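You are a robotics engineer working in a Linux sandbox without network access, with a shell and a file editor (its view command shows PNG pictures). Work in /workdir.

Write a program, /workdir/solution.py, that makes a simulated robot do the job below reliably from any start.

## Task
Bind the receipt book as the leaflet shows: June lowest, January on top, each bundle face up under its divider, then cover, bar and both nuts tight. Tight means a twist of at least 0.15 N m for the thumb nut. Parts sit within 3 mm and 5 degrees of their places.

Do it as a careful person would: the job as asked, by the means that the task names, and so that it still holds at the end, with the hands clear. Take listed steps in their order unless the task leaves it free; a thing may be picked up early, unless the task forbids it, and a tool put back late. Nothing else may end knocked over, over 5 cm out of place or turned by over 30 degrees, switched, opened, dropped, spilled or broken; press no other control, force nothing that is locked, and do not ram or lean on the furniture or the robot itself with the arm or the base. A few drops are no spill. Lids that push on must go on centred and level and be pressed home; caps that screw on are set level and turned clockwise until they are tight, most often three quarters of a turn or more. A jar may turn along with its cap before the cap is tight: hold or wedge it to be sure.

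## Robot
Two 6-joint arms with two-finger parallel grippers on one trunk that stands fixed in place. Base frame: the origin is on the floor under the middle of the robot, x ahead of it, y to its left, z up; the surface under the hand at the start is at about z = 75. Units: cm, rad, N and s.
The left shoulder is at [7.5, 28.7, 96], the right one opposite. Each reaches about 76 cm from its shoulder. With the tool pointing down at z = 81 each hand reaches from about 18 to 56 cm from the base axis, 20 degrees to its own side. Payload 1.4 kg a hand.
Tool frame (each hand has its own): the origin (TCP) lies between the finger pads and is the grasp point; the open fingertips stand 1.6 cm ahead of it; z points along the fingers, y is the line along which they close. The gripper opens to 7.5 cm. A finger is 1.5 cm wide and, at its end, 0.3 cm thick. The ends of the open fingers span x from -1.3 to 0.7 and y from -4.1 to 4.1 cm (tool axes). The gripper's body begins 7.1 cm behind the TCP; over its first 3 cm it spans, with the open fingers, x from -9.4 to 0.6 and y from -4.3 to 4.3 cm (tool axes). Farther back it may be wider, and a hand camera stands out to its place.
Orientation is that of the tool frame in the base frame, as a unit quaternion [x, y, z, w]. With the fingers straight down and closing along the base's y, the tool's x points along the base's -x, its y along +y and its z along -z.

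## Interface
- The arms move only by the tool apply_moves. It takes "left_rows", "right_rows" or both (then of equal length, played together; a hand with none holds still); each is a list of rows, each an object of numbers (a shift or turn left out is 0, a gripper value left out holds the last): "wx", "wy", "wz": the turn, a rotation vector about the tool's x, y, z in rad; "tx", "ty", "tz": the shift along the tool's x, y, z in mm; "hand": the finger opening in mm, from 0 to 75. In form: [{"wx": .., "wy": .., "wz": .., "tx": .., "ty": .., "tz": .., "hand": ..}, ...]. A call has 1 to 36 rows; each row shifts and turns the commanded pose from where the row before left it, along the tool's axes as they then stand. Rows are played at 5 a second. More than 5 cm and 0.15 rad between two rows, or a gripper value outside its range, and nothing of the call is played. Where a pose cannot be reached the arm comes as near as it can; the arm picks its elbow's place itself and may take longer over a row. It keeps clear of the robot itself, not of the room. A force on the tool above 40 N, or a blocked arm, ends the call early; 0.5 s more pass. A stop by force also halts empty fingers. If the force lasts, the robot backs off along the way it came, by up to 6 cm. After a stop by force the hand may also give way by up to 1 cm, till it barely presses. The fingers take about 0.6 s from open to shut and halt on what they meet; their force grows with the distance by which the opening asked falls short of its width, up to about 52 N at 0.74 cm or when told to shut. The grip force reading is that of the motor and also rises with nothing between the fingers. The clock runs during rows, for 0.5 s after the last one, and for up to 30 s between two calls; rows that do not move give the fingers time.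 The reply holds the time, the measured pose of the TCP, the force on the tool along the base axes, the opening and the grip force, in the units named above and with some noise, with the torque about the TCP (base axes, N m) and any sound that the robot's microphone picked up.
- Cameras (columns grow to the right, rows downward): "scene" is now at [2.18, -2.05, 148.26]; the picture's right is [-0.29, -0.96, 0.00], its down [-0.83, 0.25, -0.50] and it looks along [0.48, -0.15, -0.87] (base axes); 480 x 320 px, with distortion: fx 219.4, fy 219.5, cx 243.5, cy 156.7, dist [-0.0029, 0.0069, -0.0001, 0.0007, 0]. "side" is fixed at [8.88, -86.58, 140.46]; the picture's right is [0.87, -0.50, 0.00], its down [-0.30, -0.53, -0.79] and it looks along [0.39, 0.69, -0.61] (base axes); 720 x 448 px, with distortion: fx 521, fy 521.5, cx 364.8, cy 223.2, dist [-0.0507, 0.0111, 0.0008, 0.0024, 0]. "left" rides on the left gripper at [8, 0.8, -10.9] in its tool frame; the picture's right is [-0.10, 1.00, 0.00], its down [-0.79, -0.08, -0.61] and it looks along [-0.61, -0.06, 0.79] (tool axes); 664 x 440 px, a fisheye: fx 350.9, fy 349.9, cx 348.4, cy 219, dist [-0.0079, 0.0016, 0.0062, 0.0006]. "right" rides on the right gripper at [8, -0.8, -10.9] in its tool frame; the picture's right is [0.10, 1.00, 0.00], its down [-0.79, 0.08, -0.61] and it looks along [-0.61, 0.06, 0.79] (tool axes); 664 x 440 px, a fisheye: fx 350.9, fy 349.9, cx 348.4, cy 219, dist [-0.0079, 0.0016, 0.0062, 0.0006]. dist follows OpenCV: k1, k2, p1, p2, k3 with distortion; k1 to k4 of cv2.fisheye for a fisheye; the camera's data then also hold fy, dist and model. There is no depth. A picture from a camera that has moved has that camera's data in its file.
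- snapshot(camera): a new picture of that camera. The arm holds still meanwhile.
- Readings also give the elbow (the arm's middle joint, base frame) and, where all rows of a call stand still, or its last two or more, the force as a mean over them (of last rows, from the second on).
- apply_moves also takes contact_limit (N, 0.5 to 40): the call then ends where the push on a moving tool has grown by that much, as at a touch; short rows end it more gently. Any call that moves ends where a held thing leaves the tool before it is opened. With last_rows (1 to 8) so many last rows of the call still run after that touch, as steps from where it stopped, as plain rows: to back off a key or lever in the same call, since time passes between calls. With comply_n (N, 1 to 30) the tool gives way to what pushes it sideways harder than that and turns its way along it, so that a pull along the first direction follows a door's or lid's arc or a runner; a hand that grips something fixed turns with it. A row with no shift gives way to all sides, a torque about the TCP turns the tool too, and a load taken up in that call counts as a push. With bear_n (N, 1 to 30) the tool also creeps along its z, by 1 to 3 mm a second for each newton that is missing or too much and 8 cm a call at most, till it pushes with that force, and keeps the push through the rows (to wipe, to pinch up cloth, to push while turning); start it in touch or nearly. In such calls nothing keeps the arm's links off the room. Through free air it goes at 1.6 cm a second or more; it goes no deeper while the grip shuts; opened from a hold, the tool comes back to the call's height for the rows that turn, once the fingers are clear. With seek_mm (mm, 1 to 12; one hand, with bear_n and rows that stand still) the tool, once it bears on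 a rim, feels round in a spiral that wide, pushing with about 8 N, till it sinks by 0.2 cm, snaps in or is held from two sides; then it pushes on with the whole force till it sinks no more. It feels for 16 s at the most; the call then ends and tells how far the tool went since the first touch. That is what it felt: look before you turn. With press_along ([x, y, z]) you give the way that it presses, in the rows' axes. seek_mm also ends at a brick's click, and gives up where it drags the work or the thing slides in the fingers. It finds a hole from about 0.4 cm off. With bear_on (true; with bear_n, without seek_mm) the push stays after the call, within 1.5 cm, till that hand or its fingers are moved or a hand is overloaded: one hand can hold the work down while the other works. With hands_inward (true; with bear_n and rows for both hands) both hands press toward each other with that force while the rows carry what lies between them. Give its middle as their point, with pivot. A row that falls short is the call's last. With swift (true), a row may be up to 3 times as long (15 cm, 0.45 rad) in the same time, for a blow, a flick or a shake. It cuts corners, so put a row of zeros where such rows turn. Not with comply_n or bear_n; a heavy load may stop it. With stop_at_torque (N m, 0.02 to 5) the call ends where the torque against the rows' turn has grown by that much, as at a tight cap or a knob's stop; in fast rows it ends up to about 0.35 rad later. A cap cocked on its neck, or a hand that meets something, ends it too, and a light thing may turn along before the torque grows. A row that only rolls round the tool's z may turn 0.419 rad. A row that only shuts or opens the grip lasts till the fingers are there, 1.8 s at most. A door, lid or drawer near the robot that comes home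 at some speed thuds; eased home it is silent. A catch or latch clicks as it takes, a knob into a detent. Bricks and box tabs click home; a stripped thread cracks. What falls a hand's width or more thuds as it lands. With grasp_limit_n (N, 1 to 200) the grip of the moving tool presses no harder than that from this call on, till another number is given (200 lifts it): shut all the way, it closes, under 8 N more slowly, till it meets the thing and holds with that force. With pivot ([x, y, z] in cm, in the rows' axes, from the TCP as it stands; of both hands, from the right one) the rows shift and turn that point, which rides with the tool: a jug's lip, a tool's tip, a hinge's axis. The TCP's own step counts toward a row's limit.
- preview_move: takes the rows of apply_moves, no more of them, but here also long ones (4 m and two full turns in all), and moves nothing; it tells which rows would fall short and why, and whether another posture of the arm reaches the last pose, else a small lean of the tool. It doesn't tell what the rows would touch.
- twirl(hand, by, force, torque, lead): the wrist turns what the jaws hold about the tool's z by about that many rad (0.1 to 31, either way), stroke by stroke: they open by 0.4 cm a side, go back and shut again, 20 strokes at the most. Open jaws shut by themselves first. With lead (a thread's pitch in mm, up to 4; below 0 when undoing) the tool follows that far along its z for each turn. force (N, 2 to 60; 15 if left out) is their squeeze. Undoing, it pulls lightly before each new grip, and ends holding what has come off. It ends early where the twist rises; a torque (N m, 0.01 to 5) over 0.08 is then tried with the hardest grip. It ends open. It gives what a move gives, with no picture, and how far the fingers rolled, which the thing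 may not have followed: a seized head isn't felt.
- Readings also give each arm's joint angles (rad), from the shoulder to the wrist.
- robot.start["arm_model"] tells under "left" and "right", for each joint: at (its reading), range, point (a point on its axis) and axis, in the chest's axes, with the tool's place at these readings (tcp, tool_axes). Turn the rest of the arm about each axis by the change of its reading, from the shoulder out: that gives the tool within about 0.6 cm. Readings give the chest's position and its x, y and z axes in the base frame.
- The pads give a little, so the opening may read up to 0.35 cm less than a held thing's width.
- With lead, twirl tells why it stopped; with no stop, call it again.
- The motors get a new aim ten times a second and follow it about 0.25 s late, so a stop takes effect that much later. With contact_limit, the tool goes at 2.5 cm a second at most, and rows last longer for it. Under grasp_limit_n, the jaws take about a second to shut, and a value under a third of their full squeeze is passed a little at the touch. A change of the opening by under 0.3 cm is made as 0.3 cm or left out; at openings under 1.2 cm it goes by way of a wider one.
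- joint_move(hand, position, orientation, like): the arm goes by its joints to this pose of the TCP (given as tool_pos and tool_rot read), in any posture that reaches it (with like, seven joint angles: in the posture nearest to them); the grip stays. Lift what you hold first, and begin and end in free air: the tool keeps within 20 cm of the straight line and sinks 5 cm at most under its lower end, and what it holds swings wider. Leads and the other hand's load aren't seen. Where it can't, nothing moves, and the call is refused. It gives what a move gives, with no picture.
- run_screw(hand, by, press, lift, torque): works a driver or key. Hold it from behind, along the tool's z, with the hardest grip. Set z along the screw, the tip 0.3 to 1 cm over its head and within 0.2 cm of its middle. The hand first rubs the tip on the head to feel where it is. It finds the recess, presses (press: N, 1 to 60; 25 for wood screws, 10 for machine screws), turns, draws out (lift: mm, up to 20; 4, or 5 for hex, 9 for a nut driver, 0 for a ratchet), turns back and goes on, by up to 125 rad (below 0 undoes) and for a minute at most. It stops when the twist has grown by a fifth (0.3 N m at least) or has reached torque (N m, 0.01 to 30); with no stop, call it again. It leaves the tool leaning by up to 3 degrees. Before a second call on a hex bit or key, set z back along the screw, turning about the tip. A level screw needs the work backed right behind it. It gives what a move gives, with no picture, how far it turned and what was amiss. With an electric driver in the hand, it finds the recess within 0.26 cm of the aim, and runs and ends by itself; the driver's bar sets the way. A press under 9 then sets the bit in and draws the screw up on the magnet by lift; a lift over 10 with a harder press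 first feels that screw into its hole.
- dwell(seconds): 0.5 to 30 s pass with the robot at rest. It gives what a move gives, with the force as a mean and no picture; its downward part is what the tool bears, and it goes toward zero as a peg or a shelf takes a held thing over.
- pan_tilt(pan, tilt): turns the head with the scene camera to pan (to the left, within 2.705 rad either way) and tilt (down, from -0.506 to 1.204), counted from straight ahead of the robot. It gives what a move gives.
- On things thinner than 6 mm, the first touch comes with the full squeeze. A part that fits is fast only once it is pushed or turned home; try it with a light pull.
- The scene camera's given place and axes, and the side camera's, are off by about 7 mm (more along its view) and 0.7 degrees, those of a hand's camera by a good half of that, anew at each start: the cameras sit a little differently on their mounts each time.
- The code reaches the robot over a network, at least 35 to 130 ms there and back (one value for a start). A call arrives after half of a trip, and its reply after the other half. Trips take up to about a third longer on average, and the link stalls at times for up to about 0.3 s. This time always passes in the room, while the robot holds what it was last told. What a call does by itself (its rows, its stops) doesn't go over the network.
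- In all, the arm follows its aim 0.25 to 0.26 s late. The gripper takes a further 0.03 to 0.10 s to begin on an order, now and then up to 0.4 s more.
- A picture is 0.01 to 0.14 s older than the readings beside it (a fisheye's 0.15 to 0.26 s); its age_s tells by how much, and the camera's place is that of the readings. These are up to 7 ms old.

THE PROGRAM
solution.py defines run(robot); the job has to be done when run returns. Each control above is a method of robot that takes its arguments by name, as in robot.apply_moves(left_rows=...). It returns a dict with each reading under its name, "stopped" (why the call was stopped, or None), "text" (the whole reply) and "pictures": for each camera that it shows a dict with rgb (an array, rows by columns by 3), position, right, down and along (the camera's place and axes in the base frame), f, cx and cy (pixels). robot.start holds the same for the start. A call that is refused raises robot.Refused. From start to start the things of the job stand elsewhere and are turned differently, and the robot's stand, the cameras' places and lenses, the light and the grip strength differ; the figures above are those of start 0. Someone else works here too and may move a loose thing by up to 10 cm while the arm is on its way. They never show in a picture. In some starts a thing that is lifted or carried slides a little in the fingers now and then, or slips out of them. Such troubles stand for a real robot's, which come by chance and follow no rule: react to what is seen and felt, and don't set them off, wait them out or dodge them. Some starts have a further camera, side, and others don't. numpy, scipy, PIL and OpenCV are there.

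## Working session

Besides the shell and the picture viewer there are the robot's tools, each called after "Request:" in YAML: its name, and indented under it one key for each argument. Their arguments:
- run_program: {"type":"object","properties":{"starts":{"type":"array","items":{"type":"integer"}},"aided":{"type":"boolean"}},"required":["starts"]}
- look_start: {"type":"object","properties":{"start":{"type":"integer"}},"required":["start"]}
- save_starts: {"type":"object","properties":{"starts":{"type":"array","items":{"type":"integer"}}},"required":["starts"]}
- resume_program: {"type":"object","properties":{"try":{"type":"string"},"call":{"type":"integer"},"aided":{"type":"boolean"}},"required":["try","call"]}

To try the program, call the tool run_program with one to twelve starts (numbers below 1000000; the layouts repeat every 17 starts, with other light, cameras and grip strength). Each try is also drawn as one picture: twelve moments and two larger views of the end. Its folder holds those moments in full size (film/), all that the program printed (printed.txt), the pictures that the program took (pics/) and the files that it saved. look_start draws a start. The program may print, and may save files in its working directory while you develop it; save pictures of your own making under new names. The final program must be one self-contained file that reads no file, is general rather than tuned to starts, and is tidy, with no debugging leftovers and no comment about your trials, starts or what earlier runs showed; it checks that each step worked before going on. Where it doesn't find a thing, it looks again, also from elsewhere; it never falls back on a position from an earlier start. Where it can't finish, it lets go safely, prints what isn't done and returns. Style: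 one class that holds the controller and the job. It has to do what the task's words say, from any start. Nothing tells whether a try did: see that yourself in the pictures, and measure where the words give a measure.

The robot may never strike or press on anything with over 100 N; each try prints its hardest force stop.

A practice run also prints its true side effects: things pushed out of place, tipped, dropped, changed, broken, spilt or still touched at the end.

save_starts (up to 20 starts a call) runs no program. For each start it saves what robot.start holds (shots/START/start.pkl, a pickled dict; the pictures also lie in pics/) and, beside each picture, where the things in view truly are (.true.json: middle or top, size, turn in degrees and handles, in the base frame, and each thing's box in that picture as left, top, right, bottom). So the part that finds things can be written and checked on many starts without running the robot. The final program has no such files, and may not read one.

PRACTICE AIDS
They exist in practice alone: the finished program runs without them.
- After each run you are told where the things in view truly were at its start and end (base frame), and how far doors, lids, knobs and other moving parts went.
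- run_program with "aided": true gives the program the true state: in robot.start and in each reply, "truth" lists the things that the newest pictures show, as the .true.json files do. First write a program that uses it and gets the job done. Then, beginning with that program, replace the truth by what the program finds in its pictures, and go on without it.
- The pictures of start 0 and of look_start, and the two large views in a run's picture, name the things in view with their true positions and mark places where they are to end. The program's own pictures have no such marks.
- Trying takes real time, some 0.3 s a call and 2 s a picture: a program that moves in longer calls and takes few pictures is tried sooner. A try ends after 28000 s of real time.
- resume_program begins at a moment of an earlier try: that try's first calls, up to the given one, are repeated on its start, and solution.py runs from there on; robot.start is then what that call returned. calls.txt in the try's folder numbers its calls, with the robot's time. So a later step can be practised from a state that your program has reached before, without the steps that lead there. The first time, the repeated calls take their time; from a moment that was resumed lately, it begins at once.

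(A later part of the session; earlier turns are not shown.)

```bash
cd /workdir; cat src/d_job.py
```

```text
    def recognise(self, view, thing, found):
        """Whether what was found is this very thing, and face up."""
        if not found or thing.name not in FACES + ["board"]:
            return bool(found)
        rivals = [name for name in FACES + ["board"] if name not in [t.name for t in self.stack[:-1]]]
        own = likeness(view, found.pose, thing.name)
        return own > 0.2 and own > max(likeness(view, found.pose, name) for name in rivals) - 0.1

    def sweep(self, view, thing, under):
        """What may be the thing in a whole view, however it is turned, if it lies at about this height."""
        around = looked_at(view, under + SIZE[thing.kind][2])
        if thing.kind == "nut":
            others = [t.pose for t in self.things.values() if t.kind == "nut" and t is not thing]
            # The book's yellow and orange dividers look brassy too.
            end = -6.8 if under > RISER else 7.0
            book = carry(self.things["board"].pose, list(product((-8.3, end), (-3.4, 3.4), (0, self.stack_height()))))
            for guess in detect(without(view, [book]), "brass", around, 20, [0.0], 5):
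                if guess.score > 0.55 and all(apart(guess.pose, other) > 2 for other in others):
                    found = locate_nut([view], guess.pose) or Record(pose=guess.pose, quality=0.45)
                    if found.quality + guess.score / 2 > 0.88:
                        yield Record(pose=found.pose, quality=found.quality + guess.score / 2)
            return
        turns = 0.05 * np.arange(-31, 32) if thing.kind == "bar" else 0.07 * np.arange(-45, 45)
        nearby = np.add.outer([0] if thing.kind == "bar" else [0, np.pi], 0.08 * np.arange(-2, 3)).ravel()
        for guess in detect(view, thing.kind, around, 20, turns, 12):
            poses = [sloped.pose for roll in (0, 0.3, -0.3, 0.55, -0.55)
                     for sloped in detect(view, thing.kind, guess.pose @ rolled(roll), 2.5, nearby, 1)]
            found = best_fit(view, thing.kind, poses, LOOSE, [(9, 5, 3, 2)], 0.72)
            if found and found.seen > 0.7 and self.recognise(view, thing, found):
                if found.worst > 0.4 or thing.name in FACES and likeness(view, found.pose, thing.name) > 0.65:
                    yield found

    def search(self, thing, heights=None):
        """Looks for a thing where it last was, then over the whole desk; heights are what it may lie on."""
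        low = [TRAY] if thing.kind == "nut" else [DESK + 0.3, RISER, RISER + 1.2]
        heights = heights or low + [BOOK + self.stack_height()]
        x, y = self.things["board"].pose[:2, 3]
        leaflet = x + 19
        side = 1 if thing.kind in ("nut", "bundle") else -1
        places = [(x + dx, y + side * dy) for dy in (36, 26, 16, 7, 0, 48, -7, -16, -26, -36, -48)
                  for dx in (-10, 0, 10, -18) if x + dx > 22]
        if thing.pose is not None:
            last = thing.pose[:2, 3]
            places = [last] + sorted(places, key=lambda place: norm(place - last))
        for x, y in places:
            above = tool_at(x, y, TRAY, lean=min(0.3, (x - 33) / 50)) @ at(z=-13.5)
            view = self.look_from(self.arm_near(above), above)
            finds = [found for under in heights for found in self.sweep(view, thing, under)
                     if found.pose[0, 3] < leaflet and sum(apart(found.pose, d) < 2 for d in thing.decoys) < 2]
            for found in sorted(finds, key=lambda found: -found.quality):
                thing.pose = found.pose
                if thing.kind != "nut" or found.quality > 1.25 or self.inspect_nut(view.arm, thing):
                    thing.lost = False
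                    return
                thing.decoys.append(found.pose)
        raise LookupError(f"the {thing.name} was not found")

    # ------------------------------------------------------------ taking and putting

    def stack_height(self):
        return sum(SIZE[thing.kind][2] for thing in self.stack if thing.kind != "nut")

    def ground(self, points, thing):
        """For each point, how high the book, the trays and all parts but this thing stand there."""
        book = self.things["board"].pose
        tops = [(book @ at(-0.6), SIZE["board"]), (book @ at(-0.5, z=self.stack_height()), (14.6, 6.0))]
        tops += [(book @ at(x, y, POST_HEIGHT + 1.2), (2, 2)) for x, y in POSTS]
        tops += [top for riser in self.risers for top in ((riser, (10, 3.6)), (level(riser, TRAY), (17, 8.8)))]
        tops += [(t.pose, SIZE[t.kind]) for t in self.things.values() if not (t is thing or t.lost or t in self.stack)]
        heights = np.full(len(points), DESK)
        for pose, size in tops:
            inside = (2 * abs(carry(inv(level(pose)), points)[:, :2]) < size[:2]).all(1)
            heights[inside] = np.maximum(heights[inside], pose[2, 3])
        return heights

    def grasp_pose(self, thing, pose, grip):
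        """The tool's pose for this grip; on a sloping part it is rolled so that both fingers get near the ground."""
        slope, half = np.arcsin(pose[2, 1]), SIZE[thing.kind][1] / 2
        if thing.kind == "nut" or abs(slope) < 0.04:
            return pose @ grip
        tracks = [(0, side * (half + out), FINGERTIP) for side in (-1, 1) for out in (0.2, 1.0)]
        rise = np.diff(self.ground(carry(pose @ grip, tracks), thing).reshape(2, 2).max(1))[0] * grip[1, 1]
        low_edge = at(y=-half * np.sign(slope))
        return pose @ low_edge @ rolled(np.clip(rise / half / 2 - slope, -0.13, 0.13)) @ inv(low_edge) @ grip

    def gets_at(self, thing, tool, shut=False):
        """Whether the hand gets far enough down toward this pose to work on the thing, without meeting another."""
        points = carry(tool, hand_points(0.0 if shut else opening_for(thing.kind)))
        spare = 0.55 if thing.kind in ("bundle", "nut") else 1.0
        return (points[:, 2] + spare > self.ground(points, thing)).all()

    def ways_to_carry(self, thing, source, target, awkward):
        """The arms and grips that take the thing from source to target; after a miss, at another place on it."""
        kind = thing.kind
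        shifts = np.roll([0, 0.7, -0.7, 4.5] if kind == "bar" else [0, 1.5, -2.0, 3.0], -thing.misses)
        choices = [(0, [0]), (0, [0.7, -0.7, 1.4, -1.4])] if kind == "nut" else [(s, [0, np.pi]) for s in shifts[:2]]
        arms = sorted(self.arms, key=lambda arm: apart(arm.base, source))
        for (shift, yaws), lean, arm in product(choices, LEANS, arms):
            for grip in (grip_for(kind, lean, shift, yaw) for yaw in yaws):
                start, end = self.grasp_pose(thing, facing(arm, kind, source), grip), facing(arm, kind, target) @ grip
                if self.gets_at(thing, start) and reaches(arm, end, start, at(z=3) @ start):
                    if awkward or self.has_room(start, kind):
                        yield arm, grip

    def has_room(self, tool, kind):
        return clear_of_book(inv(self.things["board"].pose) @ tool, gap=opening_for(kind))

    def way_to_book(self, thing, source, awkward):
        """As above for the book. Only an awkward way leans the hand far or uses up the arm's reach."""
        hover = self.things["board"].pose @ on_posts(thing, POST_HEIGHT + 1.0)
        for arm, grip in self.ways_to_carry(thing, source, hover, awkward):
            if awkward or lean_of(grip) < 0.39 and reaches(arm, at(0.7) @ facing(arm, thing.kind, hover) @ grip):
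                return arm, grip
        return None

    def spots_for(self, thing):
        """Free places near the book where the thing can be laid down and taken again."""
        book, spots = self.things["board"].pose, self.risers
        desk = [level(book @ at(-16, y), DESK) for y in (0, 2, -2)]
        if thing.kind == "bar":
            spots = [between(a, b, 0.5) @ at(yaw=np.pi / 2) for a, b in combinations(spots, 2) if apart(a, b) < 9]
        spots = sorted(spots, key=lambda spot: apart(spot, book @ at(-8)))
        spots = desk + spots if thing.kind == "nut" else spots + desk
        return [spot @ at(z=SIZE[thing.kind][2]) for spot in spots
                if abs(spot[1, 3]) < 15 and not any(in_the_way(spot, thing.kind, t) for t in self.things.values())]

    def plan(self, thing):
        """The arm, grip and spot for the thing's next move: to the book, or to a spot from which that works."""
        moves = list(product((False, True), [None] + self.spots_for(thing)))
        by_the_book = in_the_way(self.things["board"].pose, "board", thing)
        if by_the_book or tilt_of(thing.pose) > 0.1 or self.covers_another(thing):
            moves.sort(key=lambda move: move[1] is None)
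        for awkward, spot in moves:
            way = self.way_to_book(thing, thing.pose if spot is None else spot, awkward)
            if way and spot is None:
                return *way, None
            for arm, grip in self.ways_to_carry(thing, thing.pose, spot, awkward) if way else []:
                if self.has_room(facing(arm, thing.kind, spot) @ grip, thing.kind):
                    return arm, grip, facing(arm, thing.kind, spot)
        raise LookupError(f"the {thing.name} is out of reach")

    def tipping_place(self, arm):
        """A free spot in front, turned so that the hand can lean far both ways over it."""
        spots = [spot for spot in self.risers if (inv(self.things["board"].pose) @ spot)[0, 3] < -5]
        spots.sort(key=lambda spot: abs(apart(arm.base, spot) - 33))
        for spot, heading in product(spots, [1.25, -1.25, 1.0, -1.0, 1.45, -1.45, 0.75, -0.75]):
            place = at(*spot[:3, 3], heading)
            tools = [place @ tool_at(z=z, lean=lean) @ at(z=-1) for z, lean in product((0.7, 4.6), (-0.73, 0.73))]
            if self.arm_near(place) is arm and reaches(arm, *tools) and all(self.has_room(t, "nut") for t in tools):
                return place
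        raise LookupError("there is no room to set a fallen nut upright")

    def way_to_right(self, arm, nut):
        """The grip and the spot, if any, for a fallen nut that leave it as nearly upright as one move can."""
        place, ways = self.tipping_place(arm), []
        for grip in pinches(nut.pose):
            tool, lean = nut.pose @ grip, lean_of(grip)
            rest = np.sign(lean) * np.pi / 2 * np.ceil((abs(lean) - 1.1) / (np.pi / 2))
            last = np.clip(lean - rest, -0.7, 0.7)
            cost = abs(lean - last) + 5 * abs(tool[2, 1]) + 0.5 * tool[2, 2] + 10 * (not self.has_room(tool, "nut"))
            ways.append((cost, grip, place @ pitched(lean - last) @ at(yaw=-yaw_of(grip))))
        for _, grip, spot in sorted(ways, key=lambda way: way[0]):
            path = [at(z=4) @ between(nut.pose, spot, share) @ grip for share in (0, 0.3, 0.6)]
            if self.gets_at(nut, nut.pose @ grip) and reaches(arm, nut.pose @ grip, *path):
                return grip, at(z=middle_height(spot)) @ spot
        return None

    def way_to_slide(self, thing):
        """The arm and the tool's path that slide a thing to the free desk before the book, or else up its slope."""
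        book, (length, _, thickness) = self.things["board"].pose, SIZE[thing.kind]
        x, y, z = (thing.pose - book)[:3, 3]
        if abs(y) < 10:
            back, down = min(0, -17.5 - x), DESK + thickness - thing.pose[2, 3]
            path = [*np.linspace((0, 0, 0), (back, 0, 0), 9), (back, -0.35 * y, down / 2), (back, -0.7 * y, down)]
        else:
            downhill = thing.pose[:2, 2] + [0.01, 0]
            path = np.linspace((0, 0), -3.2 * downhill / norm(downhill), 3)
        top = at(z=1.2 * np.sin(tilt_of(thing.pose)) + 0.6 * abs(thing.pose[2, 2]) if thing.kind == "nut" else 0)
        ways = []
        for roll, share, lean, arm in product((0, 0.3, 0.55), (0, 0.25, -0.25), (0.1, -0.2, 0.4), self.arms):
            spot = carry(top @ thing.pose, [share * length, 0, 0])
            touch = tool_at(*spot, lean=lean, roll=roll * np.sign(y)) @ at(z=-FINGERTIP)
            tools = takewhile(lambda tool: self.gets_at(thing, tool, shut=True), [at(*step) @ touch for step in path])
            ways.append((arm, list(takewhile(lambda tool: reaches(arm, tool, at(z=-0.7) @ tool), tools))))
            if len(ways[-1][1]) == len(path):
                break
        arm, tools = max(ways, key=lambda way: len(way[1]))
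        posts = carry(inv(thing.pose) @ book, np.c_[POSTS, [z, z]])
        if len(tools) < 2 or (2 * abs(posts) < (length, SIZE[thing.kind][1], 1.6)).all(1).any():
            raise LookupError(f"the {thing.name} is out of reach")
        return arm, tools

    def covers_another(self, thing):
        """Whether this sheet lies so squarely on another that a grip would take both."""
        others = [t.pose for t in self.things.values() if t.name in FACES and t is not thing and t not in self.stack]
        return thing.name in FACES and any((abs((inv(thing.pose) @ pose)[:2, 3]) < [8, 2]).all() for pose in others)

    def inspect(self, arm, thing, grip):
        """Tells whether the thing lies about where it is expected, and measures it."""
        if thing.kind == "nut":
            return self.inspect_nut(arm, thing)
        for shift in (at(), at(2, 2, 3)):
            view = self.look_from(arm, at(z=5.0) @ level(thing.pose) @ grip, shift)
            found = locate(view, thing.kind, thing.pose, 1.5, ROUGH if tilt_of(thing.pose) < 0.01 else LOOSE)
            if self.recognise(view, thing, found):
                flat = best_fit(view, thing.kind, [level(found.pose)], ROUGH, least=found.quality - 0.03) or found
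                thing.pose = level(flat.pose) if tilt_of(flat.pose) < 0.04 else found.pose
                for gap in carry(thing.pose, corners(thing.kind))[:, 2].min() - np.array([DESK, TRAY, RISER]):
                    if abs(gap) < (0.15 if tilt_of(thing.pose) < 0.04 else 0.38):
                        thing.pose = slid_to(view, thing.pose, thing.pose[2, 3] - gap)
                return True
        return False

    def inspect_nut(self, arm, nut):
        """A nut is too small to tell its distance, so it is looked at from two sides; in glare, from two others."""
        place = at(*nut.pose[:3, 3], bearing(arm, nut.pose))
        lean = np.clip((apart(arm.base, place) - 36) / 45, 0, 0.5)
        for yaws in ((-0.3, 0.3), (0.6, 1.2), (-0.6, -1.2)):
            views = [self.look_from(arm, place @ tool_at(yaw=yaw, lean=lean) @ at(z=-6)) for yaw in yaws]
            found = locate_nut(views, place)
            self.dbg = found  #D
            if found:
                nut.pose = facing(arm, "nut", found.pose)
                return True
        return False

    def feel_face(self, arm, thing, goal):
        """Feels for the thing's face, then brings the open fingers down no deeper than it is thick."""
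        depth = -carry(inv(thing.pose) @ goal, [0, 0, FINGERTIP])[2]
        self.open(arm, 2.5)
        self.sink(arm, at(z=depth + 0.6) @ goal, 1.2, 0.3)
        self.move(arm, at(z=depth - 0.5) @ goal, pace=0.3, free=False)
        bent = 0.012 * arm.force[2]
< truncated lines 235-340 >
...ax(POST_HEIGHT + 2.7, self.stack_height() + 5.5)
            above = shift @ board.pose @ tool_at(z=height, lean=np.clip(lean, -0.2, 0.25))
            if self.see_book(arm, self.look_from(arm, above)):
                return
        raise RuntimeError("the book is not as it was left")

    def thread(self, arm, on_tips):
        """Brings the held thing over the posts and a little way down them; on_tips is its pose as it meets them."""
        thing = arm.holds

        def over_tips(height, x=0.0, y=0.0):
            return at(x, y, height) @ on_tips @ arm.grip

        def depth():
            return (over_tips(0) - self.tool(arm))[2, 3]

        for _ in range(6):
            peck = np.array(PECKS[thing.pecks % len(PECKS)])
            (x, y), thing.pecks = arm.trim + peck, thing.pecks + 1
            self.sink(arm, over_tips(0.35, x, y), 0.9, 0.07)
            self.note(arm, 'hover', x, y)  #D
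            self.move(arm, over_tips(-1.0, x, y), pace=0.2, free=False)
            self.note(arm, 'down', x, y)  #D
            if thing.kind == "nut" and depth() < 0.3:
                arm.grip = at(z=-depth()) @ arm.grip
                self.look_at_held(arm)
            for radius in (0.13, 0.26):
                if depth() < 0.45:
                    ring = [*arc(x, y, 0, radius, count=8)[[*range(8), 0], :2], (x, y)]
                    self.move(arm, *[over_tips(-1.0, *place) for place in ring], pace=0.15, free=False)
                    self.note(arm, 'stirred', x, y)  #D
            if depth() > 0.45:
                arm.trim, thing.pecks = arm.trim + peck / 3, 0
                return
            self.move(arm, over_tips(1.5), pace=1.0, free=False)
            self.look_at_held(arm)
            # A part that the posts have pushed askew between the pads would soon spring out.
            if abs(arm.grip[2, 1]) > 0.06:
                break
        thing.misses += 1
        raise RuntimeError(f"the {thing.name} did not go onto the posts")

    def lay_on_stack(self, arm):
        """Threads the held part, checks that the posts stand through it and lets it down."""
        thing, book, height = arm.holds, self.things["board"].pose, self.stack_height()

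        def down_to(underside):
            return book @ on_posts(thing, underside) @ arm.grip

        self.travel(arm, down_to(POST_HEIGHT + 1.5))
        self.look_at_held(arm)
        self.thread(arm, book @ on_posts(thing, POST_HEIGHT))
        self.move(arm, down_to(max(POST_HEIGHT - 1.7, height + 0.5)), pace=0.4, free=False)
        view = self.look_at_held(arm, 0.5)
        holes = carry(inv(book) @ thing.pose @ inv(on_posts(thing, 0)), np.c_[POSTS, [0, 0]])[:, 2].max()
        posts = self.fit_posts(view, book, min(holes + SIZE[thing.kind][2], POST_HEIGHT - 0.5),
                               (0.15, 0.15, 0.1, 0.002, 0.002, 0.02))
        log('   threaded %.2f' % (holes - POST_HEIGHT), 'posts q %.2f' % posts.quality, show(inv(book) @ posts.pose))  #D
        if holes > POST_HEIGHT - 0.45 or posts.quality < 0.3:
            thing.misses += 1
            raise RuntimeError(f"the {thing.name} is not on both posts")
        tips = carry(arm.grip, [(x, y, FINGERTIP) for x in (-0.5, 0.6) for y in (-arm.gap / 2, arm.gap / 2)])
        under = height + max(0.05, 0.1 - tips[:, 2].min() - SIZE[thing.kind][2])
        while not clear_of_posts(on_posts(thing, under) @ arm.grip):
            under += 0.1
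        if holes - under > 1.5:
            self.move(arm, down_to(under + 0.7), pace=0.6)
        self.move(arm, down_to(under), pace=0.4, free=False)
        self.open(arm, SIZE[thing.kind][1] + 1.4)
        self.stack.append(thing)
        self.move(arm, down_to(max(under + 2.0, POST_HEIGHT + 0.8)), pace=1.5)
        self.look_at_book(arm, lean_of(arm.grip))

    # ------------------------------------------------------------ the nuts

    def set_nut(self, arm):
        """Sets the held nut on its post and leaves it there, down at the thread."""
        nut, book = arm.holds, self.things["board"].pose
        tip = facing(arm, "nut", book @ on_posts(nut, POST_HEIGHT))
        low, high = turning_range(arm, tip, arm.grip)
        tip = tip @ at(yaw=np.clip(-yaw_of(tip @ arm.grip), low, high))
        self.travel(arm, at(z=1.6) @ tip @ arm.grip)
        post = self.fit_posts(self.look_at_held(arm, spreads=(HELD_NUT, AT_HEIGHT)), book, self.stack_height() + 0.1,
                              (0.1, 0.1, 0.01, 0.001, 0.001, 0.001), [int(nut.name == "far nut")])
        log('   tip q %.2f' % post.quality, show(inv(book) @ post.pose))  #D
        if post.quality < 0.4:
            raise RuntimeError("the post is not where it was")
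        self.thread(arm, tip)
        self.open(arm, opening_for("nut"))
        self.stack.append(nut)

    def way_to_turn(self, axis):
        """The arm, its grip on a nut and the turns at which each stroke starts and ends."""
        ways = []
        for arm, lean in product(self.arms, LEANS):
            grip = grip_for("nut", lean)
            low, high = turning_range(arm, facing(arm, "nut", axis), grip)
            sweep = min(high - low, 2.1)
            start = np.clip(sweep / 2, low + sweep, high)
            if sweep > 0.55:
                merit = sweep - 2 * abs(lean - 0.22) - 0.02 * apart(arm.base, axis)
                ways.append((merit, arm, grip, start, start - sweep))
        if not ways:
            raise LookupError("a post is out of reach")
        return max(ways, key=lambda way: way[0])[1:]

    def stroke(self, arm, nut, grip, start, end, final):
        """Turns the nut clockwise, bearing down so that the book stays put; tells whether the twist stopped it."""
        press, spin, torque = (15, 0.02, 0.3) if final else (8, 0.09, 0.12)
        push = press * self.things["board"].pose[:3, :3] @ [0, -0.1, -1]

        def held(turn):
            return nut.pose @ at(yaw=turn) @ grip

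        def turned():
            return yaw_of(inv(nut.pose) @ self.tool(arm))

        if final:
            start, end = (start + end) / 2 + 0.3, (start + end) / 2 - 0.3
        self.move(arm, *map(held, np.linspace(turned(), start, 12)), spin=0.125)
        self.note2(arm, nut, grip, 'open')  #D
        self.play(arm, self.rows_to(arm, [held(start)]) + [{"hand": 0.0}], False, grasp_limit_n=200)
        if abs(arm.gap - SIZE["nut"][1]) > 0.5:
            raise RuntimeError(f"the fingers missed the {nut.name}")
        rows = [row for share in (0.5, 1) for row in self.rows_to(arm, [held(start)], push=share * push)]
        self.play(arm, rows, False)
        self.note2(arm, nut, grip, 'pressed')  #D
        rows = self.rows_to(arm, [held(turn) for turn in np.linspace(start, end, 12)], 1.0, spin, push)
        stopped = self.play(arm, rows, False, stop_at_torque=torque)
        self.note2(arm, nut, grip, 'turned')  #D
        self.play(arm, self.rows_to(arm, [held(turned())]) + [{"hand": 10 * opening_for("nut")}], False)
        self.open(arm, opening_for("nut"))
        return "torque" in str(stopped)

    def reach_for_nut(self, nut):
        """Brings the open fingers round a nut on its post."""
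        for _ in range(2):
            seat = self.things["board"].pose @ on_posts(nut, self.stack_height())
            arm, grip, start, end = self.way_to_turn(seat)
            log('== turn', nut.name, arm.side, 'lean %.0f' % np.degrees(lean_of(grip)), start, end)  #D
            nut.pose = seat
            if self.inspect(arm, nut, grip) and tilt_of(nut.pose) < 0.1:
                nut.pose = level(nut.pose, min(seat[2, 3], nut.pose[2, 3] + 0.2))
                self.open(arm, opening_for("nut"))
                self.move(arm, at(z=2.5) @ nut.pose @ grip, nut.pose @ grip, pace=1.0)
                return arm, grip, start, end
            self.look_at_book(arm, lean_of(grip))
        self.stack.remove(nut)
        nut.lost = True
        raise RuntimeError(f"the {nut.name} is not on its post")

    def tighten(self, nut):
        """Runs the nut down till it resists, then till it stands the full twist; tells whether it had to be turned."""
        snug = nut.name in self.done
        arm, grip, start, end = self.reach_for_nut(nut)
        self.book_seen_by = None
        for count in range(int(70 / (start - end))):
            stopped = self.stroke(arm, nut, grip, start, end, snug)
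            if stopped and snug:
                self.move(arm, at(z=4) @ self.tool(arm), pace=1.0)
                return count > 0
            snug = stopped
        raise LookupError(f"the {nut.name} does not get tight")

    # ------------------------------------------------------------ the job

    def find_again(self, arm, thing, grip=None):
        """Measures the thing from close by, or else searches for it; tells whether it lay as expected."""
        expected = thing.pose = facing(arm, thing.kind, thing.pose)
        if not self.inspect(arm, thing, grip):
            thing.decoys.append(expected)
            self.search(thing)
            return False
        return norm(vector_of(inv(expected) @ thing.pose) / [1, 1, 1, 0.3, 0.3, 0.3]) < 1.3

    def is_stuck(self, thing):
        """Whether the fingers can't get round the thing where it lies, or have missed it there twice running."""
        missed = thing.misses % 3 == 2 and tilt_of(thing.pose) > 0.04
        return missed or not any(self.ways_to_carry(thing, thing.pose, thing.pose, awkward=True))

    def slide(self, thing):
        """Draws a thing to a better place with the shut fingers pressed lightly on its top."""
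        arm, tools = self.way_to_slide(thing)
        log('== slide', thing.name, arm.side, len(tools), 'from', (inv(self.things['board'].pose) @ thing.pose)[:3, 3], tools[0][:3, 2], (tools[-1] - tools[0])[:3, 3])  #D
        self.make_room(arm)
        self.open(arm, 0.0)
        self.travel(arm, at(z=3.0) @ tools[0])
        self.sink(arm, at(z=1.0) @ tools[0], 1.2, 0.3)
        self.move(arm, tools[0], pace=0.4, free=False)
        self.move(arm, tools[0], free=False, push=-4 * UP)
        self.move(arm, *tools, pace=0.6, free=False, push=-4 * UP)
        log('   slid', (self.tool(arm) - tools[0])[:3, 3], arm.force)  #D
        thing.pose, thing.misses = at(*(self.tool(arm) - tools[0])[:3, 3]) @ thing.pose, 0
        self.book_seen_by = None
        self.move(arm, at(z=4.0) @ self.tool(arm), pace=1.0, free=False)

    def set_free(self, thing):
        """Turns a fallen nut toward upright, or slides a thing that the fingers can't get round."""
        arm = self.arm_near(thing.pose)
        if self.find_again(arm, thing, grip_for(thing.kind, 0.1, yaw=-yaw_of(thing.pose))):
            way = has_fallen(thing) and self.way_to_right(arm, thing)
            if way:
                grip, spot = way
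                log('== right', arm.side, 'lean %.0f' % np.degrees(lean_of(grip)), (thing.pose @ grip)[2, :3], 'to tilt %.0f' % np.degrees(tilt_of(spot)))  #D
                self.pick(arm, thing, grip)
                self.put_down(arm, spot)
            elif has_fallen(thing) or self.is_stuck(thing):
                self.slide(thing)

    def fetch(self, thing):
        """Takes the thing up with a hand that reaches the book, passing it on by way of a free spot if need be."""
        for _ in range(16):
            if has_fallen(thing) or self.is_stuck(thing):
                self.set_free(thing)
                continue
            arm, grip, spot = self.plan(thing)
            log('==', thing.name, arm.side, 'lean %.0f' % np.degrees(np.arcsin(grip[0, 2])), 'relay' if spot is not None else '')  #D
            if spot is None and self.book_seen_by is not arm:
                self.look_at_book(arm, lean_of(grip))
            in_place = self.find_again(arm, thing, grip)
            tool = self.grasp_pose(thing, thing.pose, grip)
            if in_place and self.gets_at(thing, tool) and reaches(arm, tool):
                self.pick(arm, thing, grip)
                if spot is None:
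                    return arm
                self.put_down(arm, spot)
        raise RuntimeError(f"the {thing.name} could not be taken")

    def let_go(self):
        """Gets both hands free and up; what a hand still holds goes back to where it came from."""
        for arm in self.arms:
            thing = arm.holds
            if thing:
                self.play(arm, [{}], False)
                thing.pose, thing.lost = self.tool(arm) @ inv(arm.grip), True
                if abs(arm.gap - SIZE[thing.kind][1]) < 0.6:
                    self.move(arm, at(z=max(0.5, CRUISE - self.tool(arm)[2, 3])) @ self.tool(arm), pace=0.6, free=False)
                    self.put_down(arm, thing.origin)
                    thing.lost = False
            self.open(arm)
            if self.tool(arm)[2, 3] < CRUISE - 1:
                self.move(arm, at(z=CRUISE - self.tool(arm)[2, 3]) @ self.tool(arm), pace=1.0, free=False)

    def is_seated(self, thing):
        """Whether a thing that got out of the fingers has come to lie in its place on the posts."""
        seat = self.things["board"].pose @ on_posts(thing, self.stack_height())
        allowed = [0.6, 0.4, 0.7, 0.06, 0.06, 0.8 / SIZE[thing.kind][0]]
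        return (abs(vector_of(inv(seat) @ thing.pose)) < allowed).all()

    def add(self, name):
        """Puts a thing in its place, starting over when a step does not work; tells whether there was work to do."""
        thing = self.things.setdefault(name, make_thing(name))
        for _ in range(9):
            try:
                if thing.lost:
                    self.search(thing)
                    if self.is_seated(thing):
                        self.stack.append(thing)
                if thing not in self.stack:
                    (self.set_nut if thing.kind == "nut" else self.lay_on_stack)(self.fetch(thing))
                return thing.kind != "nut" or self.tighten(thing)
            except RuntimeError as trouble:
                log('TROUBLE', trouble)  #D
                print(f"Starting over with the {name}: {trouble}.")
                self.book_seen_by = None
                self.let_go()
        raise RuntimeError(f"the {name} could not be put in place")

    def do_job(self):
        try:
            self.survey()
            for name in ORDER:
                self.add(name)
                self.done.append(name)
            # The second nut squeezes the stack further, which may leave the first one slack.
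            for name in 2 * NUTS:
                if not self.add(name):
                    break
        except (RuntimeError, LookupError, self.robot.Refused) as trouble:
            left = [name for name in ORDER if name not in self.done] or ["last check of the nuts"]
            print(f"Stopped: {trouble}. Not done: {', '.join(left)}.")
            with suppress(RuntimeError, self.robot.Refused):
                self.let_go()
        for arm in self.arms:
            with suppress(RuntimeError, self.robot.Refused):
                self.park(arm)


def run(robot):
    Binder(robot).do_job()
```

```bash
cd /workdir; sed -n 232,345p src/d_job.py
```

```text
        self.sink(arm, at(z=depth + 0.6) @ goal, 1.2, 0.3)
        self.move(arm, at(z=depth - 0.5) @ goal, pace=0.3, free=False)
        bent = 0.012 * arm.force[2]
        goal = at(z=(self.tool(arm) - goal)[2, 3] + bent - 0.65 * SIZE[thing.kind][2]) @ goal
        log('   felt', show(inv(thing.pose) @ self.tool(arm) @ at(z=FINGERTIP)), arm.force)  #D
        for _ in range(6):
            self.move(arm, at(z=1.2) @ goal, pace=0.5, free=False)
            self.open(arm, opening_for(thing.kind))
            for height in (0.8, 0.5, 0.3, 0.15, 0.08, 0.0, 0.0, 0.0, 0.0):
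                if (self.tool(arm) - goal)[2, 3] > 0.03:
                    self.move(arm, at(z=height) @ goal, pace=0.2)
            log('   shallow', (self.tool(arm) - goal)[:3, 3])  #D
            if abs((self.tool(arm) - goal)[2, 3]) < 0.25 * SIZE[thing.kind][2]:
                break

    def pick(self, arm, thing, grip):
        goal, thing.origin = self.grasp_pose(thing, thing.pose, grip), thing.pose
        under = thing.pose[2, 3] - SIZE[thing.kind][2]
        raised = thing.name in FACES and tilt_of(thing.pose) < 0.04 and under > RISER - 0.3
        if raised and under < RISER + 0.3 and all(apart(thing.pose, riser) > 7 for riser in self.risers):
            self.risers.append(level(thing.pose, RISER))
        self.move(arm, at(z=3.2) @ goal, pace=1.5)
        if raised and (self.covers_another(thing) or thing.misses % 2):
            self.feel_face(arm, thing, goal)
        else:
            self.open(arm, opening_for(thing.kind))
            self.sink(arm, at(z=1.3) @ goal, 1.2, 0.2)
            self.move(arm, goal, pace=0.5, free=False)
        self.shut(arm, GRIP_FORCE[thing.kind])
        arm.holds, arm.grip = thing, inv(thing.pose) @ at(z=(self.tool(arm) - goal)[2, 3]) @ goal
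        if abs(arm.gap - SIZE[thing.kind][1]) > 0.6:
            thing.misses += 1
            raise RuntimeError(f"the fingers missed the {thing.name}")
        self.move(arm, at(z=4.0) @ goal, pace=1.0)

    def look_at_held(self, arm, least=0.62, spreads=(AT_HEIGHT,)):
        """Measures how the thing sits in the fingers; spreads tell how well that is known of a nut."""
        view, thing, best = self.look(arm), arm.holds, None
        if thing.kind == "nut":
            least, trials = 0.5, product([0], (0, 0.35, -0.35), spreads)
        else:
            trials = product([0, 0.1, -0.1, 0.2, -0.2, 0.35, -0.35], (0, 0.35, -0.35), [HELD])
        for pitch, rise, spread in trials:
            expected = self.tool(arm) @ inv(arm.grip) @ at(z=rise) @ pitched(pitch)
            found = locate(view, thing.kind, expected, 2.0, spread, least)
            if found and (not best or found.quality > best.quality + 0.05):
                best = found
            if best and (thing.kind == "nut" or best.quality > least + 0.14 and best.worst > 0.2):
                break
        if not best:
            raise RuntimeError(f"the {thing.name} does not sit right in the fingers")
        self.dbg = best  #D
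        thing.pose, arm.grip = best.pose, inv(best.pose) @ self.tool(arm)
        return view

    def put_down(self, arm, spot):
        thing = arm.holds
        self.travel(arm, at(z=3.0) @ spot @ arm.grip)
        if thing.kind != "nut":
            with suppress(RuntimeError):
                self.look_at_held(arm)
        self.sink(arm, at(z=0.7) @ spot @ arm.grip, 1.2, 0.2)
        self.move(arm, spot @ arm.grip, pace=0.5, free=False)
        self.open(arm, opening_for(thing.kind))
        thing.pose = spot
        self.move(arm, at(z=4.0) @ spot @ arm.grip, pace=1.5)

    # ------------------------------------------------------------ the book

    def fit_posts(self, view, book, above, spread, which=(0, 1)):
        """The book's pose by what shows of these posts above the given height."""
        groups = edges("posts", carry(inv(book), view.pose[:3, 3]))
        shape = [(name, group[group[:, 2] > above]) for k, (name, group) in enumerate(groups)
                 if k // 2 in which and group[:, 2].max() > above]
        fits = [fit(view, shape, book @ at(x, y), spread, (3, 2), book) for x in (-0.1, 0.1) for y in (-0.12, 0, 0.12)]
        return max(fits, key=lambda f: f.quality + f.matched.mean() - 0.03 * f.strain)

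    def top_of_book(self):
        """What the book shows from above, and its place in the book's frame."""
        top, barred = [self.things["board"], *self.stack[:len(FACES)]][-1], len(self.stack) > len(FACES)
        seat = at(z=self.stack_height() - barred * SIZE["bar"][2])
        kind = "barred" if barred else top.kind
        return Record(name=top.name, kind=kind, pose=self.things["board"].pose @ seat, decoys=[]), seat

    def see_book(self, arm, view):
        """Measures the book by its top part and the posts; tells whether both are as expected."""
        top, seat = self.top_of_book()
        found = locate(view, top.kind, top.pose, 2.0, ROUGH)
        if not found or abs((found.pose - top.pose)[2, 3]) > 0.7 or tilt_of(found.pose) > 0.05:
            return False
        book = slid_to(view, level(found.pose), BOOK + seat[2, 3]) @ inv(seat)
        self.dbg = found, Record(quality=0, worst=0, pose=book)  #D
        if top.kind != "barred":
            posts = self.fit_posts(view, book, self.stack_height() + 0.1, (0.25, 0.2, 0.1, 0.001, 0.001, 0.015))
            self.dbg = found, posts  #D
            if posts.quality < 0.35:
                return False
            book = posts.pose
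        self.things["board"].pose, self.book_seen_by = book, arm
        return True

    def look_at_book(self, arm, lean):
        board = self.things["board"]
        for attempt, shift in enumerate([at(-2.5), at(-4, 0, 3), at(-3, -2, 2)] * 2):
            if attempt == 3:
                top, seat = self.top_of_book()
                self.search(top, [top.pose[2, 3] - SIZE[top.kind][2]])
                board.pose = level(top.pose @ inv(seat), BOOK)
            height = max(POST_HEIGHT + 2.7, self.stack_height() + 5.5)
            above = shift @ board.pose @ tool_at(z=height, lean=np.clip(lean, -0.2, 0.25))
            if self.see_book(arm, self.look_from(arm, above)):
                return
        raise RuntimeError("the book is not as it was left")
```

```bash
cd /workdir; cat src/c_job.py src/b_map.py
```

```text
def make_thing(name, pose=None):
    return Record(name=name, kind=name.split()[-1], pose=pose, origin=pose, lost=pose is None,
                  misses=0, pecks=0, decoys=[])


def has_fallen(thing):
    return thing.kind == "nut" and tilt_of(thing.pose) > 0.1


class Binder:
    """The controller and the job."""

    def __init__(self, robot):
        self.robot = robot
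        self.arms = [make_arm(robot.start, side) for side in ("left", "right")]
        self.things = {}
        self.stack = []
        self.done = []
        self.risers = []
        self.book_seen_by = None

    # ------------------------------------------------------------ moving

    def rows_to(self, arm, goals, pace=3.0, spin=0.11, push=(0, 0, 0)):
        """Rows that ease the tool through these true poses, leading each joint by its lag and for the push (N)."""
        poses = [true_pose(arm, arm.aim), *goals]
        legs = np.array([vector_of(inv(a) @ b) for a, b in zip(poses, goals)])
        lengths = np.maximum(norm(legs[:, :3], axis=1) / pace, norm(legs[:, 3:], axis=1) / spin)
        ends = np.r_[0, np.cumsum(lengths + 1e-6)]
        times = np.linspace(0, 1, int(ends[-1] + 2.7))[1:]
        rows = []
        for place in np.interp(ends[-1] * (times - 0.05 * np.sin(2 * np.pi * times)), ends, np.arange(len(poses))):
            leg = min(int(place), len(goals) - 1)
            angles = solve_angles(arm, between(poses[leg], poses[leg + 1], place - leg), arm.aim, margin=0.04)[0]
            arm.lag, arm.aim = np.clip(arm.lag + 8 * (angles - arm.aim), -LAG, LAG), angles
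            before, arm.command = arm.command, read_pose(arm, angles + arm.lag + lead_for(arm, angles, push))
            rows += rows_between(before, arm.command)
        return rows

    def play(self, arm, rows, free=True, **options):
        """Plays the rows and returns why they were stopped, if so. In free air the arm's droop is learnt."""
        for first in range(0, len(rows), 36):
            reply = self.robot.apply_moves(**{arm.side + "_rows": rows[first:first + 36]}, **options)
            upset = reply["stopped"] or any("reach" in key or "short" in key for key in reply)
            if upset:
                break
        angles = np.array(reply[arm.side + "_joint angles"])[JOINTS]
        pose = read_pose(arm, angles)
        pose[:3, 3] = reply[arm.side + "_tool_pos"]
        angles = solve_angles(arm, pose, angles, read_pose, -0.01)[0]
        arm.angles, arm.gap = angles - PLAY * arm.lag / LAG, reply[arm.side + "_finger_gap"]
        arm.force = np.array(reply[arm.side + "_force"])
        arm.torque = np.array(reply[arm.side + "_ft_torque"])  #D
        if upset:
            arm.command, arm.aim = pose, angles - arm.lag
        elif free:
            arm.aim = arm.aim + 0.6 * (arm.angles - arm.aim)
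            arm.command = read_pose(arm, arm.aim + arm.lag)
        return reply["stopped"]

    def move(self, arm, *goals, free=True, **speeds):
        stopped = self.play(arm, self.rows_to(arm, goals, **speeds), free)
        if stopped:
            raise RuntimeError(f"the {arm.side} hand was stopped: {stopped}")
        if arm.holds and arm.gap < SIZE[arm.holds.kind][1] - 0.9:
            raise RuntimeError(f"the {arm.holds.name} slipped out of the fingers")
        if free and norm(arm.force) > 10 and norm((self.tool(arm) - goals[-1])[:3, 3]) > 0.9:
            raise RuntimeError(f"the {arm.side} hand met something")

    def sink(self, arm, goal, drop, within):
        """Comes down to the goal through free air in short steps, each corrected by the readings."""
        for _ in range(3):
            for height in np.linspace(drop, 0, 4):
                self.move(arm, at(z=height) @ goal, pace=0.6)
            miss = inv(level(goal)) @ level(self.tool(arm))
            if norm(miss[:2, 3]) < within and abs(yaw_of(miss)) < within / 4:
                break

    def travel(self, arm, goal):
        """Goes up, across and down to the goal: over the posts, but low over the trays with a load."""
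        start, ways = self.tool(arm), []
        steps = int(apart(start, goal) / 2)
        stations = [between(start, goal, k / max(steps, 1)) for k in range(steps + 1)]
        for leg in zip(stations, stations[1:]):
            places = [inv(self.things["board"].pose) @ at(z=LOW - way[2, 3]) @ way for way in leg if self.things]
            low = places and all(clear_of_book(p, 2.0) and (abs(p[:2, 3]) > [18, 10.5]).any() for p in places)
            for way in leg:
                height = max(LOW if low else CRUISE, 0 if arm.holds else way[2, 3])
                ways.append(at(max(0, 26 - way[0, 3]), 0, height - way[2, 3]) @ way)
        self.move(arm, *ways, goal)

    def park(self, arm):
        rest = tool_at(26, 34 * arm.sign, 93)
        if apart(self.tool(arm), rest) > 4 or self.tool(arm)[2, 3] < 90:
            self.travel(arm, rest)

    def make_room(self, arm):
        self.park(self.arms[arm is self.arms[0]])

    def arm_near(self, pose):
        return min(self.arms, key=lambda arm: apart(arm.base, pose))

    def tool(self, arm):
        return true_pose(arm, arm.angles)

    def shut(self, arm, force):
        self.play(arm, [{"hand": 0.0}, {}], False, grasp_limit_n=force)

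    def open(self, arm, gap=7.5):
        arm.holds = None
        for _ in range(3):
            if abs(arm.gap - gap) > 0.31:
                self.play(arm, [{"hand": 10 * gap}], False)

    # ------------------------------------------------------------ looking

    def look(self, arm):
        self.play(arm, [{}], False)
        view = make_view(self.robot.snapshot(camera=arm.side)["pictures"][arm.side])
        tool = self.tool(arm)
        view.arm, view.angles, view.pose = arm, arm.angles, tool @ camera_mount(arm)
        return without(view, [carry(tool, hull) for hull in gripper_hulls(arm.gap)] + [PLATE])

    def look_from(self, arm, goal, shift=np.eye(4)):
        """A view from as near to this tool pose as the robot's plate, the book and the arm's reach allow."""
        hidden = max(0.0, 18.0 - (goal @ arm.mount)[0, 3])
        goal = shift @ at(hidden) @ goal @ pitched(0.04 * hidden)
        while not clear_of_book(inv(self.things["board"].pose) @ goal):
            goal = at(z=1.0) @ goal
        self.make_room(arm)
        self.travel(arm, within_reach(arm, goal))
        self.open(arm)
        return self.look(arm)

    def discover(self, view, marks, first):
        """Sightings of the board and of any sheets in the view; new ones join the marks."""
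        if first:
            view.pose = upright(view)
        fits = [(kind, best_fit(view, kind, [found.pose], (1.0, 1.0, 1.0, 0.04, 0.04, 0.06)))
                for kind, count in (("board", 3), ("sheet", 16))
                for found in detect(view, kind, looked_at(view, rest_height(kind)), 26, 0.06 * np.arange(-4, 5), count)]
        sightings = []
        for kind, found in sorted((pair for pair in fits if pair[1]), key=lambda pair: -pair[1].quality):
            if (found.seen < 0.65 or found.quality < 0.75 or found.worst < 0.45
                    or any(apart(s.fit.pose, found.pose) < 5 for s in sightings)):
                continue
            looks = np.array([likeness(view, found.pose, name) for name in (["board"] if kind == "board" else FACES)])
            if looks.max() < (max(0.45, likeness(view, found.pose, "cover")) if kind == "board" else 0.1):
                continue
            known = [m for m in marks if m.kind == kind
                     and apart(m.pose, found.pose) < (7 if np.mean(m.looks, 0).argmax() == looks.argmax() else 3)]
            if not known:
                known = [Record(kind=kind, pose=found.pose, looks=[])]
                marks += known
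            known[0].looks.append(looks)
            sightings.append(Record(view=view, thing=known[0], fit=found))
        return sightings

    def survey_poses(self, arm, marks):
        """Views from high up, then from all sides of what has been found so far."""
        for y, z, yaw, lean, roll in ((20, 99, 0, 0.05, 0), (10, 96, -0.4, 0.15, -0.1), (24, 96, 0.35, 0.1, 0.1)):
            yield tool_at(28, y * arm.sign, z, yaw * arm.sign, lean, roll * arm.sign)
        for x, y, z, yaw, lean, roll in ((-9, 2, 91, 0, 0.1, 0), (-12, 26, 89, 0, -0.1, 0),
                                         (-2, 30, 88, 0.4, 0.25, 0.15), (4, 16, 87, 0, 0.0, -0.15),
                                         (-14, 18, 88, -0.6, 0.35, 0), (-7, 2, 89, 0.3, 0.25, 0.2)):
            boards = [m for m in marks if m.kind == "board"]
            middle = max(boards, key=lambda m: len(m.looks)).pose[:2, 3] if boards else (42, 0)
            ahead = max(0, 27 - middle[0] - x)
            yield within_reach(arm, tool_at(middle[0] + x + ahead, middle[1] + y * arm.sign, z,
                                            yaw * arm.sign, lean - ahead / 20, roll * arm.sign))

    def survey(self):
        """Finds the things and, from the same pictures, the errors of both arms and their cameras."""
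        marks, views, sightings, fingers = [], [], [], []
        for arm in self.arms[::-1]:
            self.make_room(arm)
            self.open(arm)
            for pose in self.survey_poses(arm, marks):
                self.move(arm, pose)
                views.append(self.look(arm))
                sightings += self.discover(views[-1], marks, sum(s.view.arm is arm for s in sightings) < 3)
                calibrate(self.arms, sightings)
            mean = np.mean([view.rgb for view in views if view.arm is arm], 0).astype(np.uint8)
            view = Record(**{**vars(views[-1]), "rgb": mean, "pose": arm.mount, "clear": np.ones_like(views[-1].clear)})
            fingers.append(Record(view=view, thing=None, fit=fit(view, "fingers", np.eye(4), [0.4] * 3 + [0.01] * 3,
                                                                 (24, 12, 6, 3, 2))))
        self.name_marks(marks)
        for _ in range(2):
            calibrate(self.arms, sightings + fingers)
            sightings = []
            for view in views:
                view.pose = true_pose(view.arm, view.angles) @ camera_mount(view.arm)
                near = [t for t in self.things.values() if apart(t.pose, looked_at(view, TRAY)) < 22]
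                sightings += [Record(view=view, thing=t, fit=locate(view, t.kind, t.pose, 2.0, ROUGH)) for t in near]
            sightings = [s for s in sightings if s.fit]
        calibrate(self.arms, sightings + fingers)
        self.risers = [level(thing.pose, RISER) for thing in self.things.values() if thing.name in FACES]
        self.views = views  #D

    def name_marks(self, marks):
        merged = []
        for mark in sorted(marks, key=lambda m: -len(m.looks)):
            same = [m for m in merged if apart(m.pose, mark.pose) < 4]
            if not same:
                merged.append(mark)
            elif same[0].kind == mark.kind:
                same[0].looks += mark.looks
        sheets = [m for m in merged if m.kind == "sheet"]
        boards = [m for m in merged if m.kind == "board"]
        if not boards or not sheets:
            raise RuntimeError("the back board and the sheets were not found")
        looks = np.array([np.average(m.looks, 0, np.max(m.looks, 1) ** 6) for m in sheets])
        pairs = [(FACES[n], sheets[k]) for k, n in zip(*linear_sum_assignment(-looks)) if looks[k, n] > 0.3]
        self.looks = looks  #D
        for name, mark in [("board", boards[0])] + pairs:
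            self.things[name] = make_thing(name, level(mark.pose, rest_height(name.split()[-1])))


# ---------------------------------------------------------------- calibration and naming

def rest_height(kind):
    return {"board": DESK, "nut": TRAY}.get(kind, RISER) + SIZE[kind][2]


def calibrate(arms, sightings):
    """Adjusts the arms' errors and the sighted things' poses till the pictures agree."""
    things = list({id(s.thing): s.thing for s in sightings if s.thing}.values())
    columns = {id(arm): 20 * k + np.arange(20) for k, arm in enumerate(arms)}
    columns.update({id(thing): 40 + 6 * k + np.arange(6) for k, thing in enumerate(things)})
    state = np.concatenate([arm.errors for arm in arms] + [vector_of(thing.pose) for thing in things])
    mean = np.concatenate([ERROR_MEAN] * 2 + [vector_of(level(t.pose, rest_height(t.kind))) for t in things])
    spread = np.concatenate([ERROR_SPREAD] * 2
                            + [(50, 50, 0.4 if t.kind == "sheet" else 0.05, 0.003, 0.003, 1) for t in things])
    nudges = 1e-5 * np.eye(27, 26, -1)
    for tolerance in (1e4, 300, 50, 15, 10):
        normal, pull = np.diag(spread ** -2.0), (state - mean) / spread ** 2
        for s in sightings:
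            arm, used = s.view.arm, columns[id(s.view.arm)]
            errors = state[used] + nudges[:, :20]
            relative = inv(camera_mount(arm, errors))
            if s.thing:
                used = np.r_[used, columns[id(s.thing)]]
                place = pose_of(state[used[20:]] + nudges[:, 20:])
                relative = relative @ inv(true_pose(arm, s.view.angles, errors)) @ place
            root, rest = s.fit.evidence[:, :6], s.fit.evidence[:, 6]
            noise = root * ([0.08] * 3 + [0.004] * 3)
            whiten = inv(np.linalg.cholesky(np.eye(6) + noise @ noise.T))
            misses = (vector_of(inv(s.fit.relative) @ relative) @ root.T + rest) @ whiten.T
            slope = (misses[1:len(used) + 1] - misses[0]) / 1e-5
            weight = 1 / (1 + misses[0] @ misses[0] / tolerance)
            normal[np.ix_(used, used)] += weight * slope @ slope.T
            pull[used] += weight * slope @ misses[0]
        state = state - np.linalg.solve(normal, pull)
    for arm in arms:
        arm.errors = state[columns[id(arm)]]
    for thing in things:
        thing.pose = pose_of(state[columns[id(thing)]])


def looked_at(view, z):
    """The middle of what the view shows at this height."""
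    sight = view.pose[:3, :3] @ [0, -0.15 * view.fisheye, 1]
    return at(*(view.pose[:3, 3] + sight * (z - view.pose[2, 3]) / min(sight[2], -0.3)))


def upright(view):
    """The pose of a camera whose tilt is still unknown: the one from which the sheets look right."""
    trials = []
    for roll in 0.06 * np.arange(-2, 3):
        for pitch in 0.04 * np.arange(-5, 6):
            trial = Record(**{**vars(view), "pose": pose_of([0, 0, 0, roll, pitch, 0]) @ view.pose})
            trial.pose[:3, 3] = view.pose[:3, 3]
            found = detect(trial, "sheet", looked_at(trial, rest_height("sheet")), 20, 0.07 * np.arange(-3, 4), 4)
            trials.append((sum(f.score for f in found), trial.pose))
    return max(trials, key=lambda trial: trial[0])[1]


def best_fit(view, kind, poses, spread, searches=((6, 3, 2),), least=0.66):
    fits = [fit(view, kind, pose, spread, radii) for pose, radii in product(poses, searches)]
    fits = [f for f in fits if f.seen > 0.45 and f.quality > least and f.strain < 5]
    return max(fits, key=lambda f: f.quality - 0.01 * f.strain, default=None)


def locate(view, kind, pose, span, spread, least=0.66):
    """The thing's pose in the picture, if it lies about where it is expected."""
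    turns = [0.0] if kind == "nut" else 0.05 * np.arange(-3, 4)
    poses = [found.pose for found in detect(view, kind, pose, span, turns, 3)]
    return best_fit(view, kind, poses + [pose], spread, ((6, 3, 2), (12, 6, 3, 2)), least)


def locate_nut(views, place):
    """The pose of a nut that lies at about this place, whichever way up, by all of these views."""
    guesses = [[found.pose for kind in ("nut", "brass") for found in detect(view, kind, place, 1.8, [0.0], 1)] + [place]
               for view in views]
    flat, askew = [(0, 0), (np.pi, 0)], product(np.pi / 6 * np.arange(1, 6), np.pi / 6 * np.arange(12))
    best, quality = None, 0.55
    for tip, yaw in [*flat, *askew]:
        spread, doubt = (ROUGH, 0.0) if (tip, yaw) in flat else (LOOSE, 0.05 + 0.1 * abs(np.cos(tip)))
        turn = at(yaw=yaw) @ pitched(tip)
        fits = [best_fit(view, "nut", [pose @ turn for pose in poses], spread, [(9, 5, 3, 2)], 0.4)
                for view, poses in zip(views, guesses)]
        if all(fits) and np.mean([f.quality for f in fits]) - doubt > quality:
            best, quality = fits, np.mean([f.quality for f in fits]) - doubt
        if tip and quality > 0.8:
            break
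    if not best:
        return None
    sights = [(f.pose - view.pose)[:3, 3] for f, view in zip(best, views)]
    weights = [np.eye(3) - 0.99 * np.outer(sight, sight) / (sight @ sight) for sight in sights]
    middle = np.linalg.solve(sum(weights), sum(weight @ f.pose[:3, 3] for weight, f in zip(weights, best)))
    axis = sum(f.pose[:3, 2] for f in best)
    tip, yaw = np.arctan2(norm(axis[:2]), axis[2]), np.arctan2(axis[1], axis[0])
    if np.sin(tip) < 0.2:
        tip, yaw = np.pi * round(tip / np.pi), 0.0
    return Record(pose=at(*middle, yaw) @ pitched(tip), quality=quality)


def slid_to(view, pose, z):
    """The pose, moved along the line of sight to the given height."""
    sight = (pose - view.pose)[:3, 3]
    return at(*sight * (z - pose[2, 3]) / sight[2]) @ pose
```

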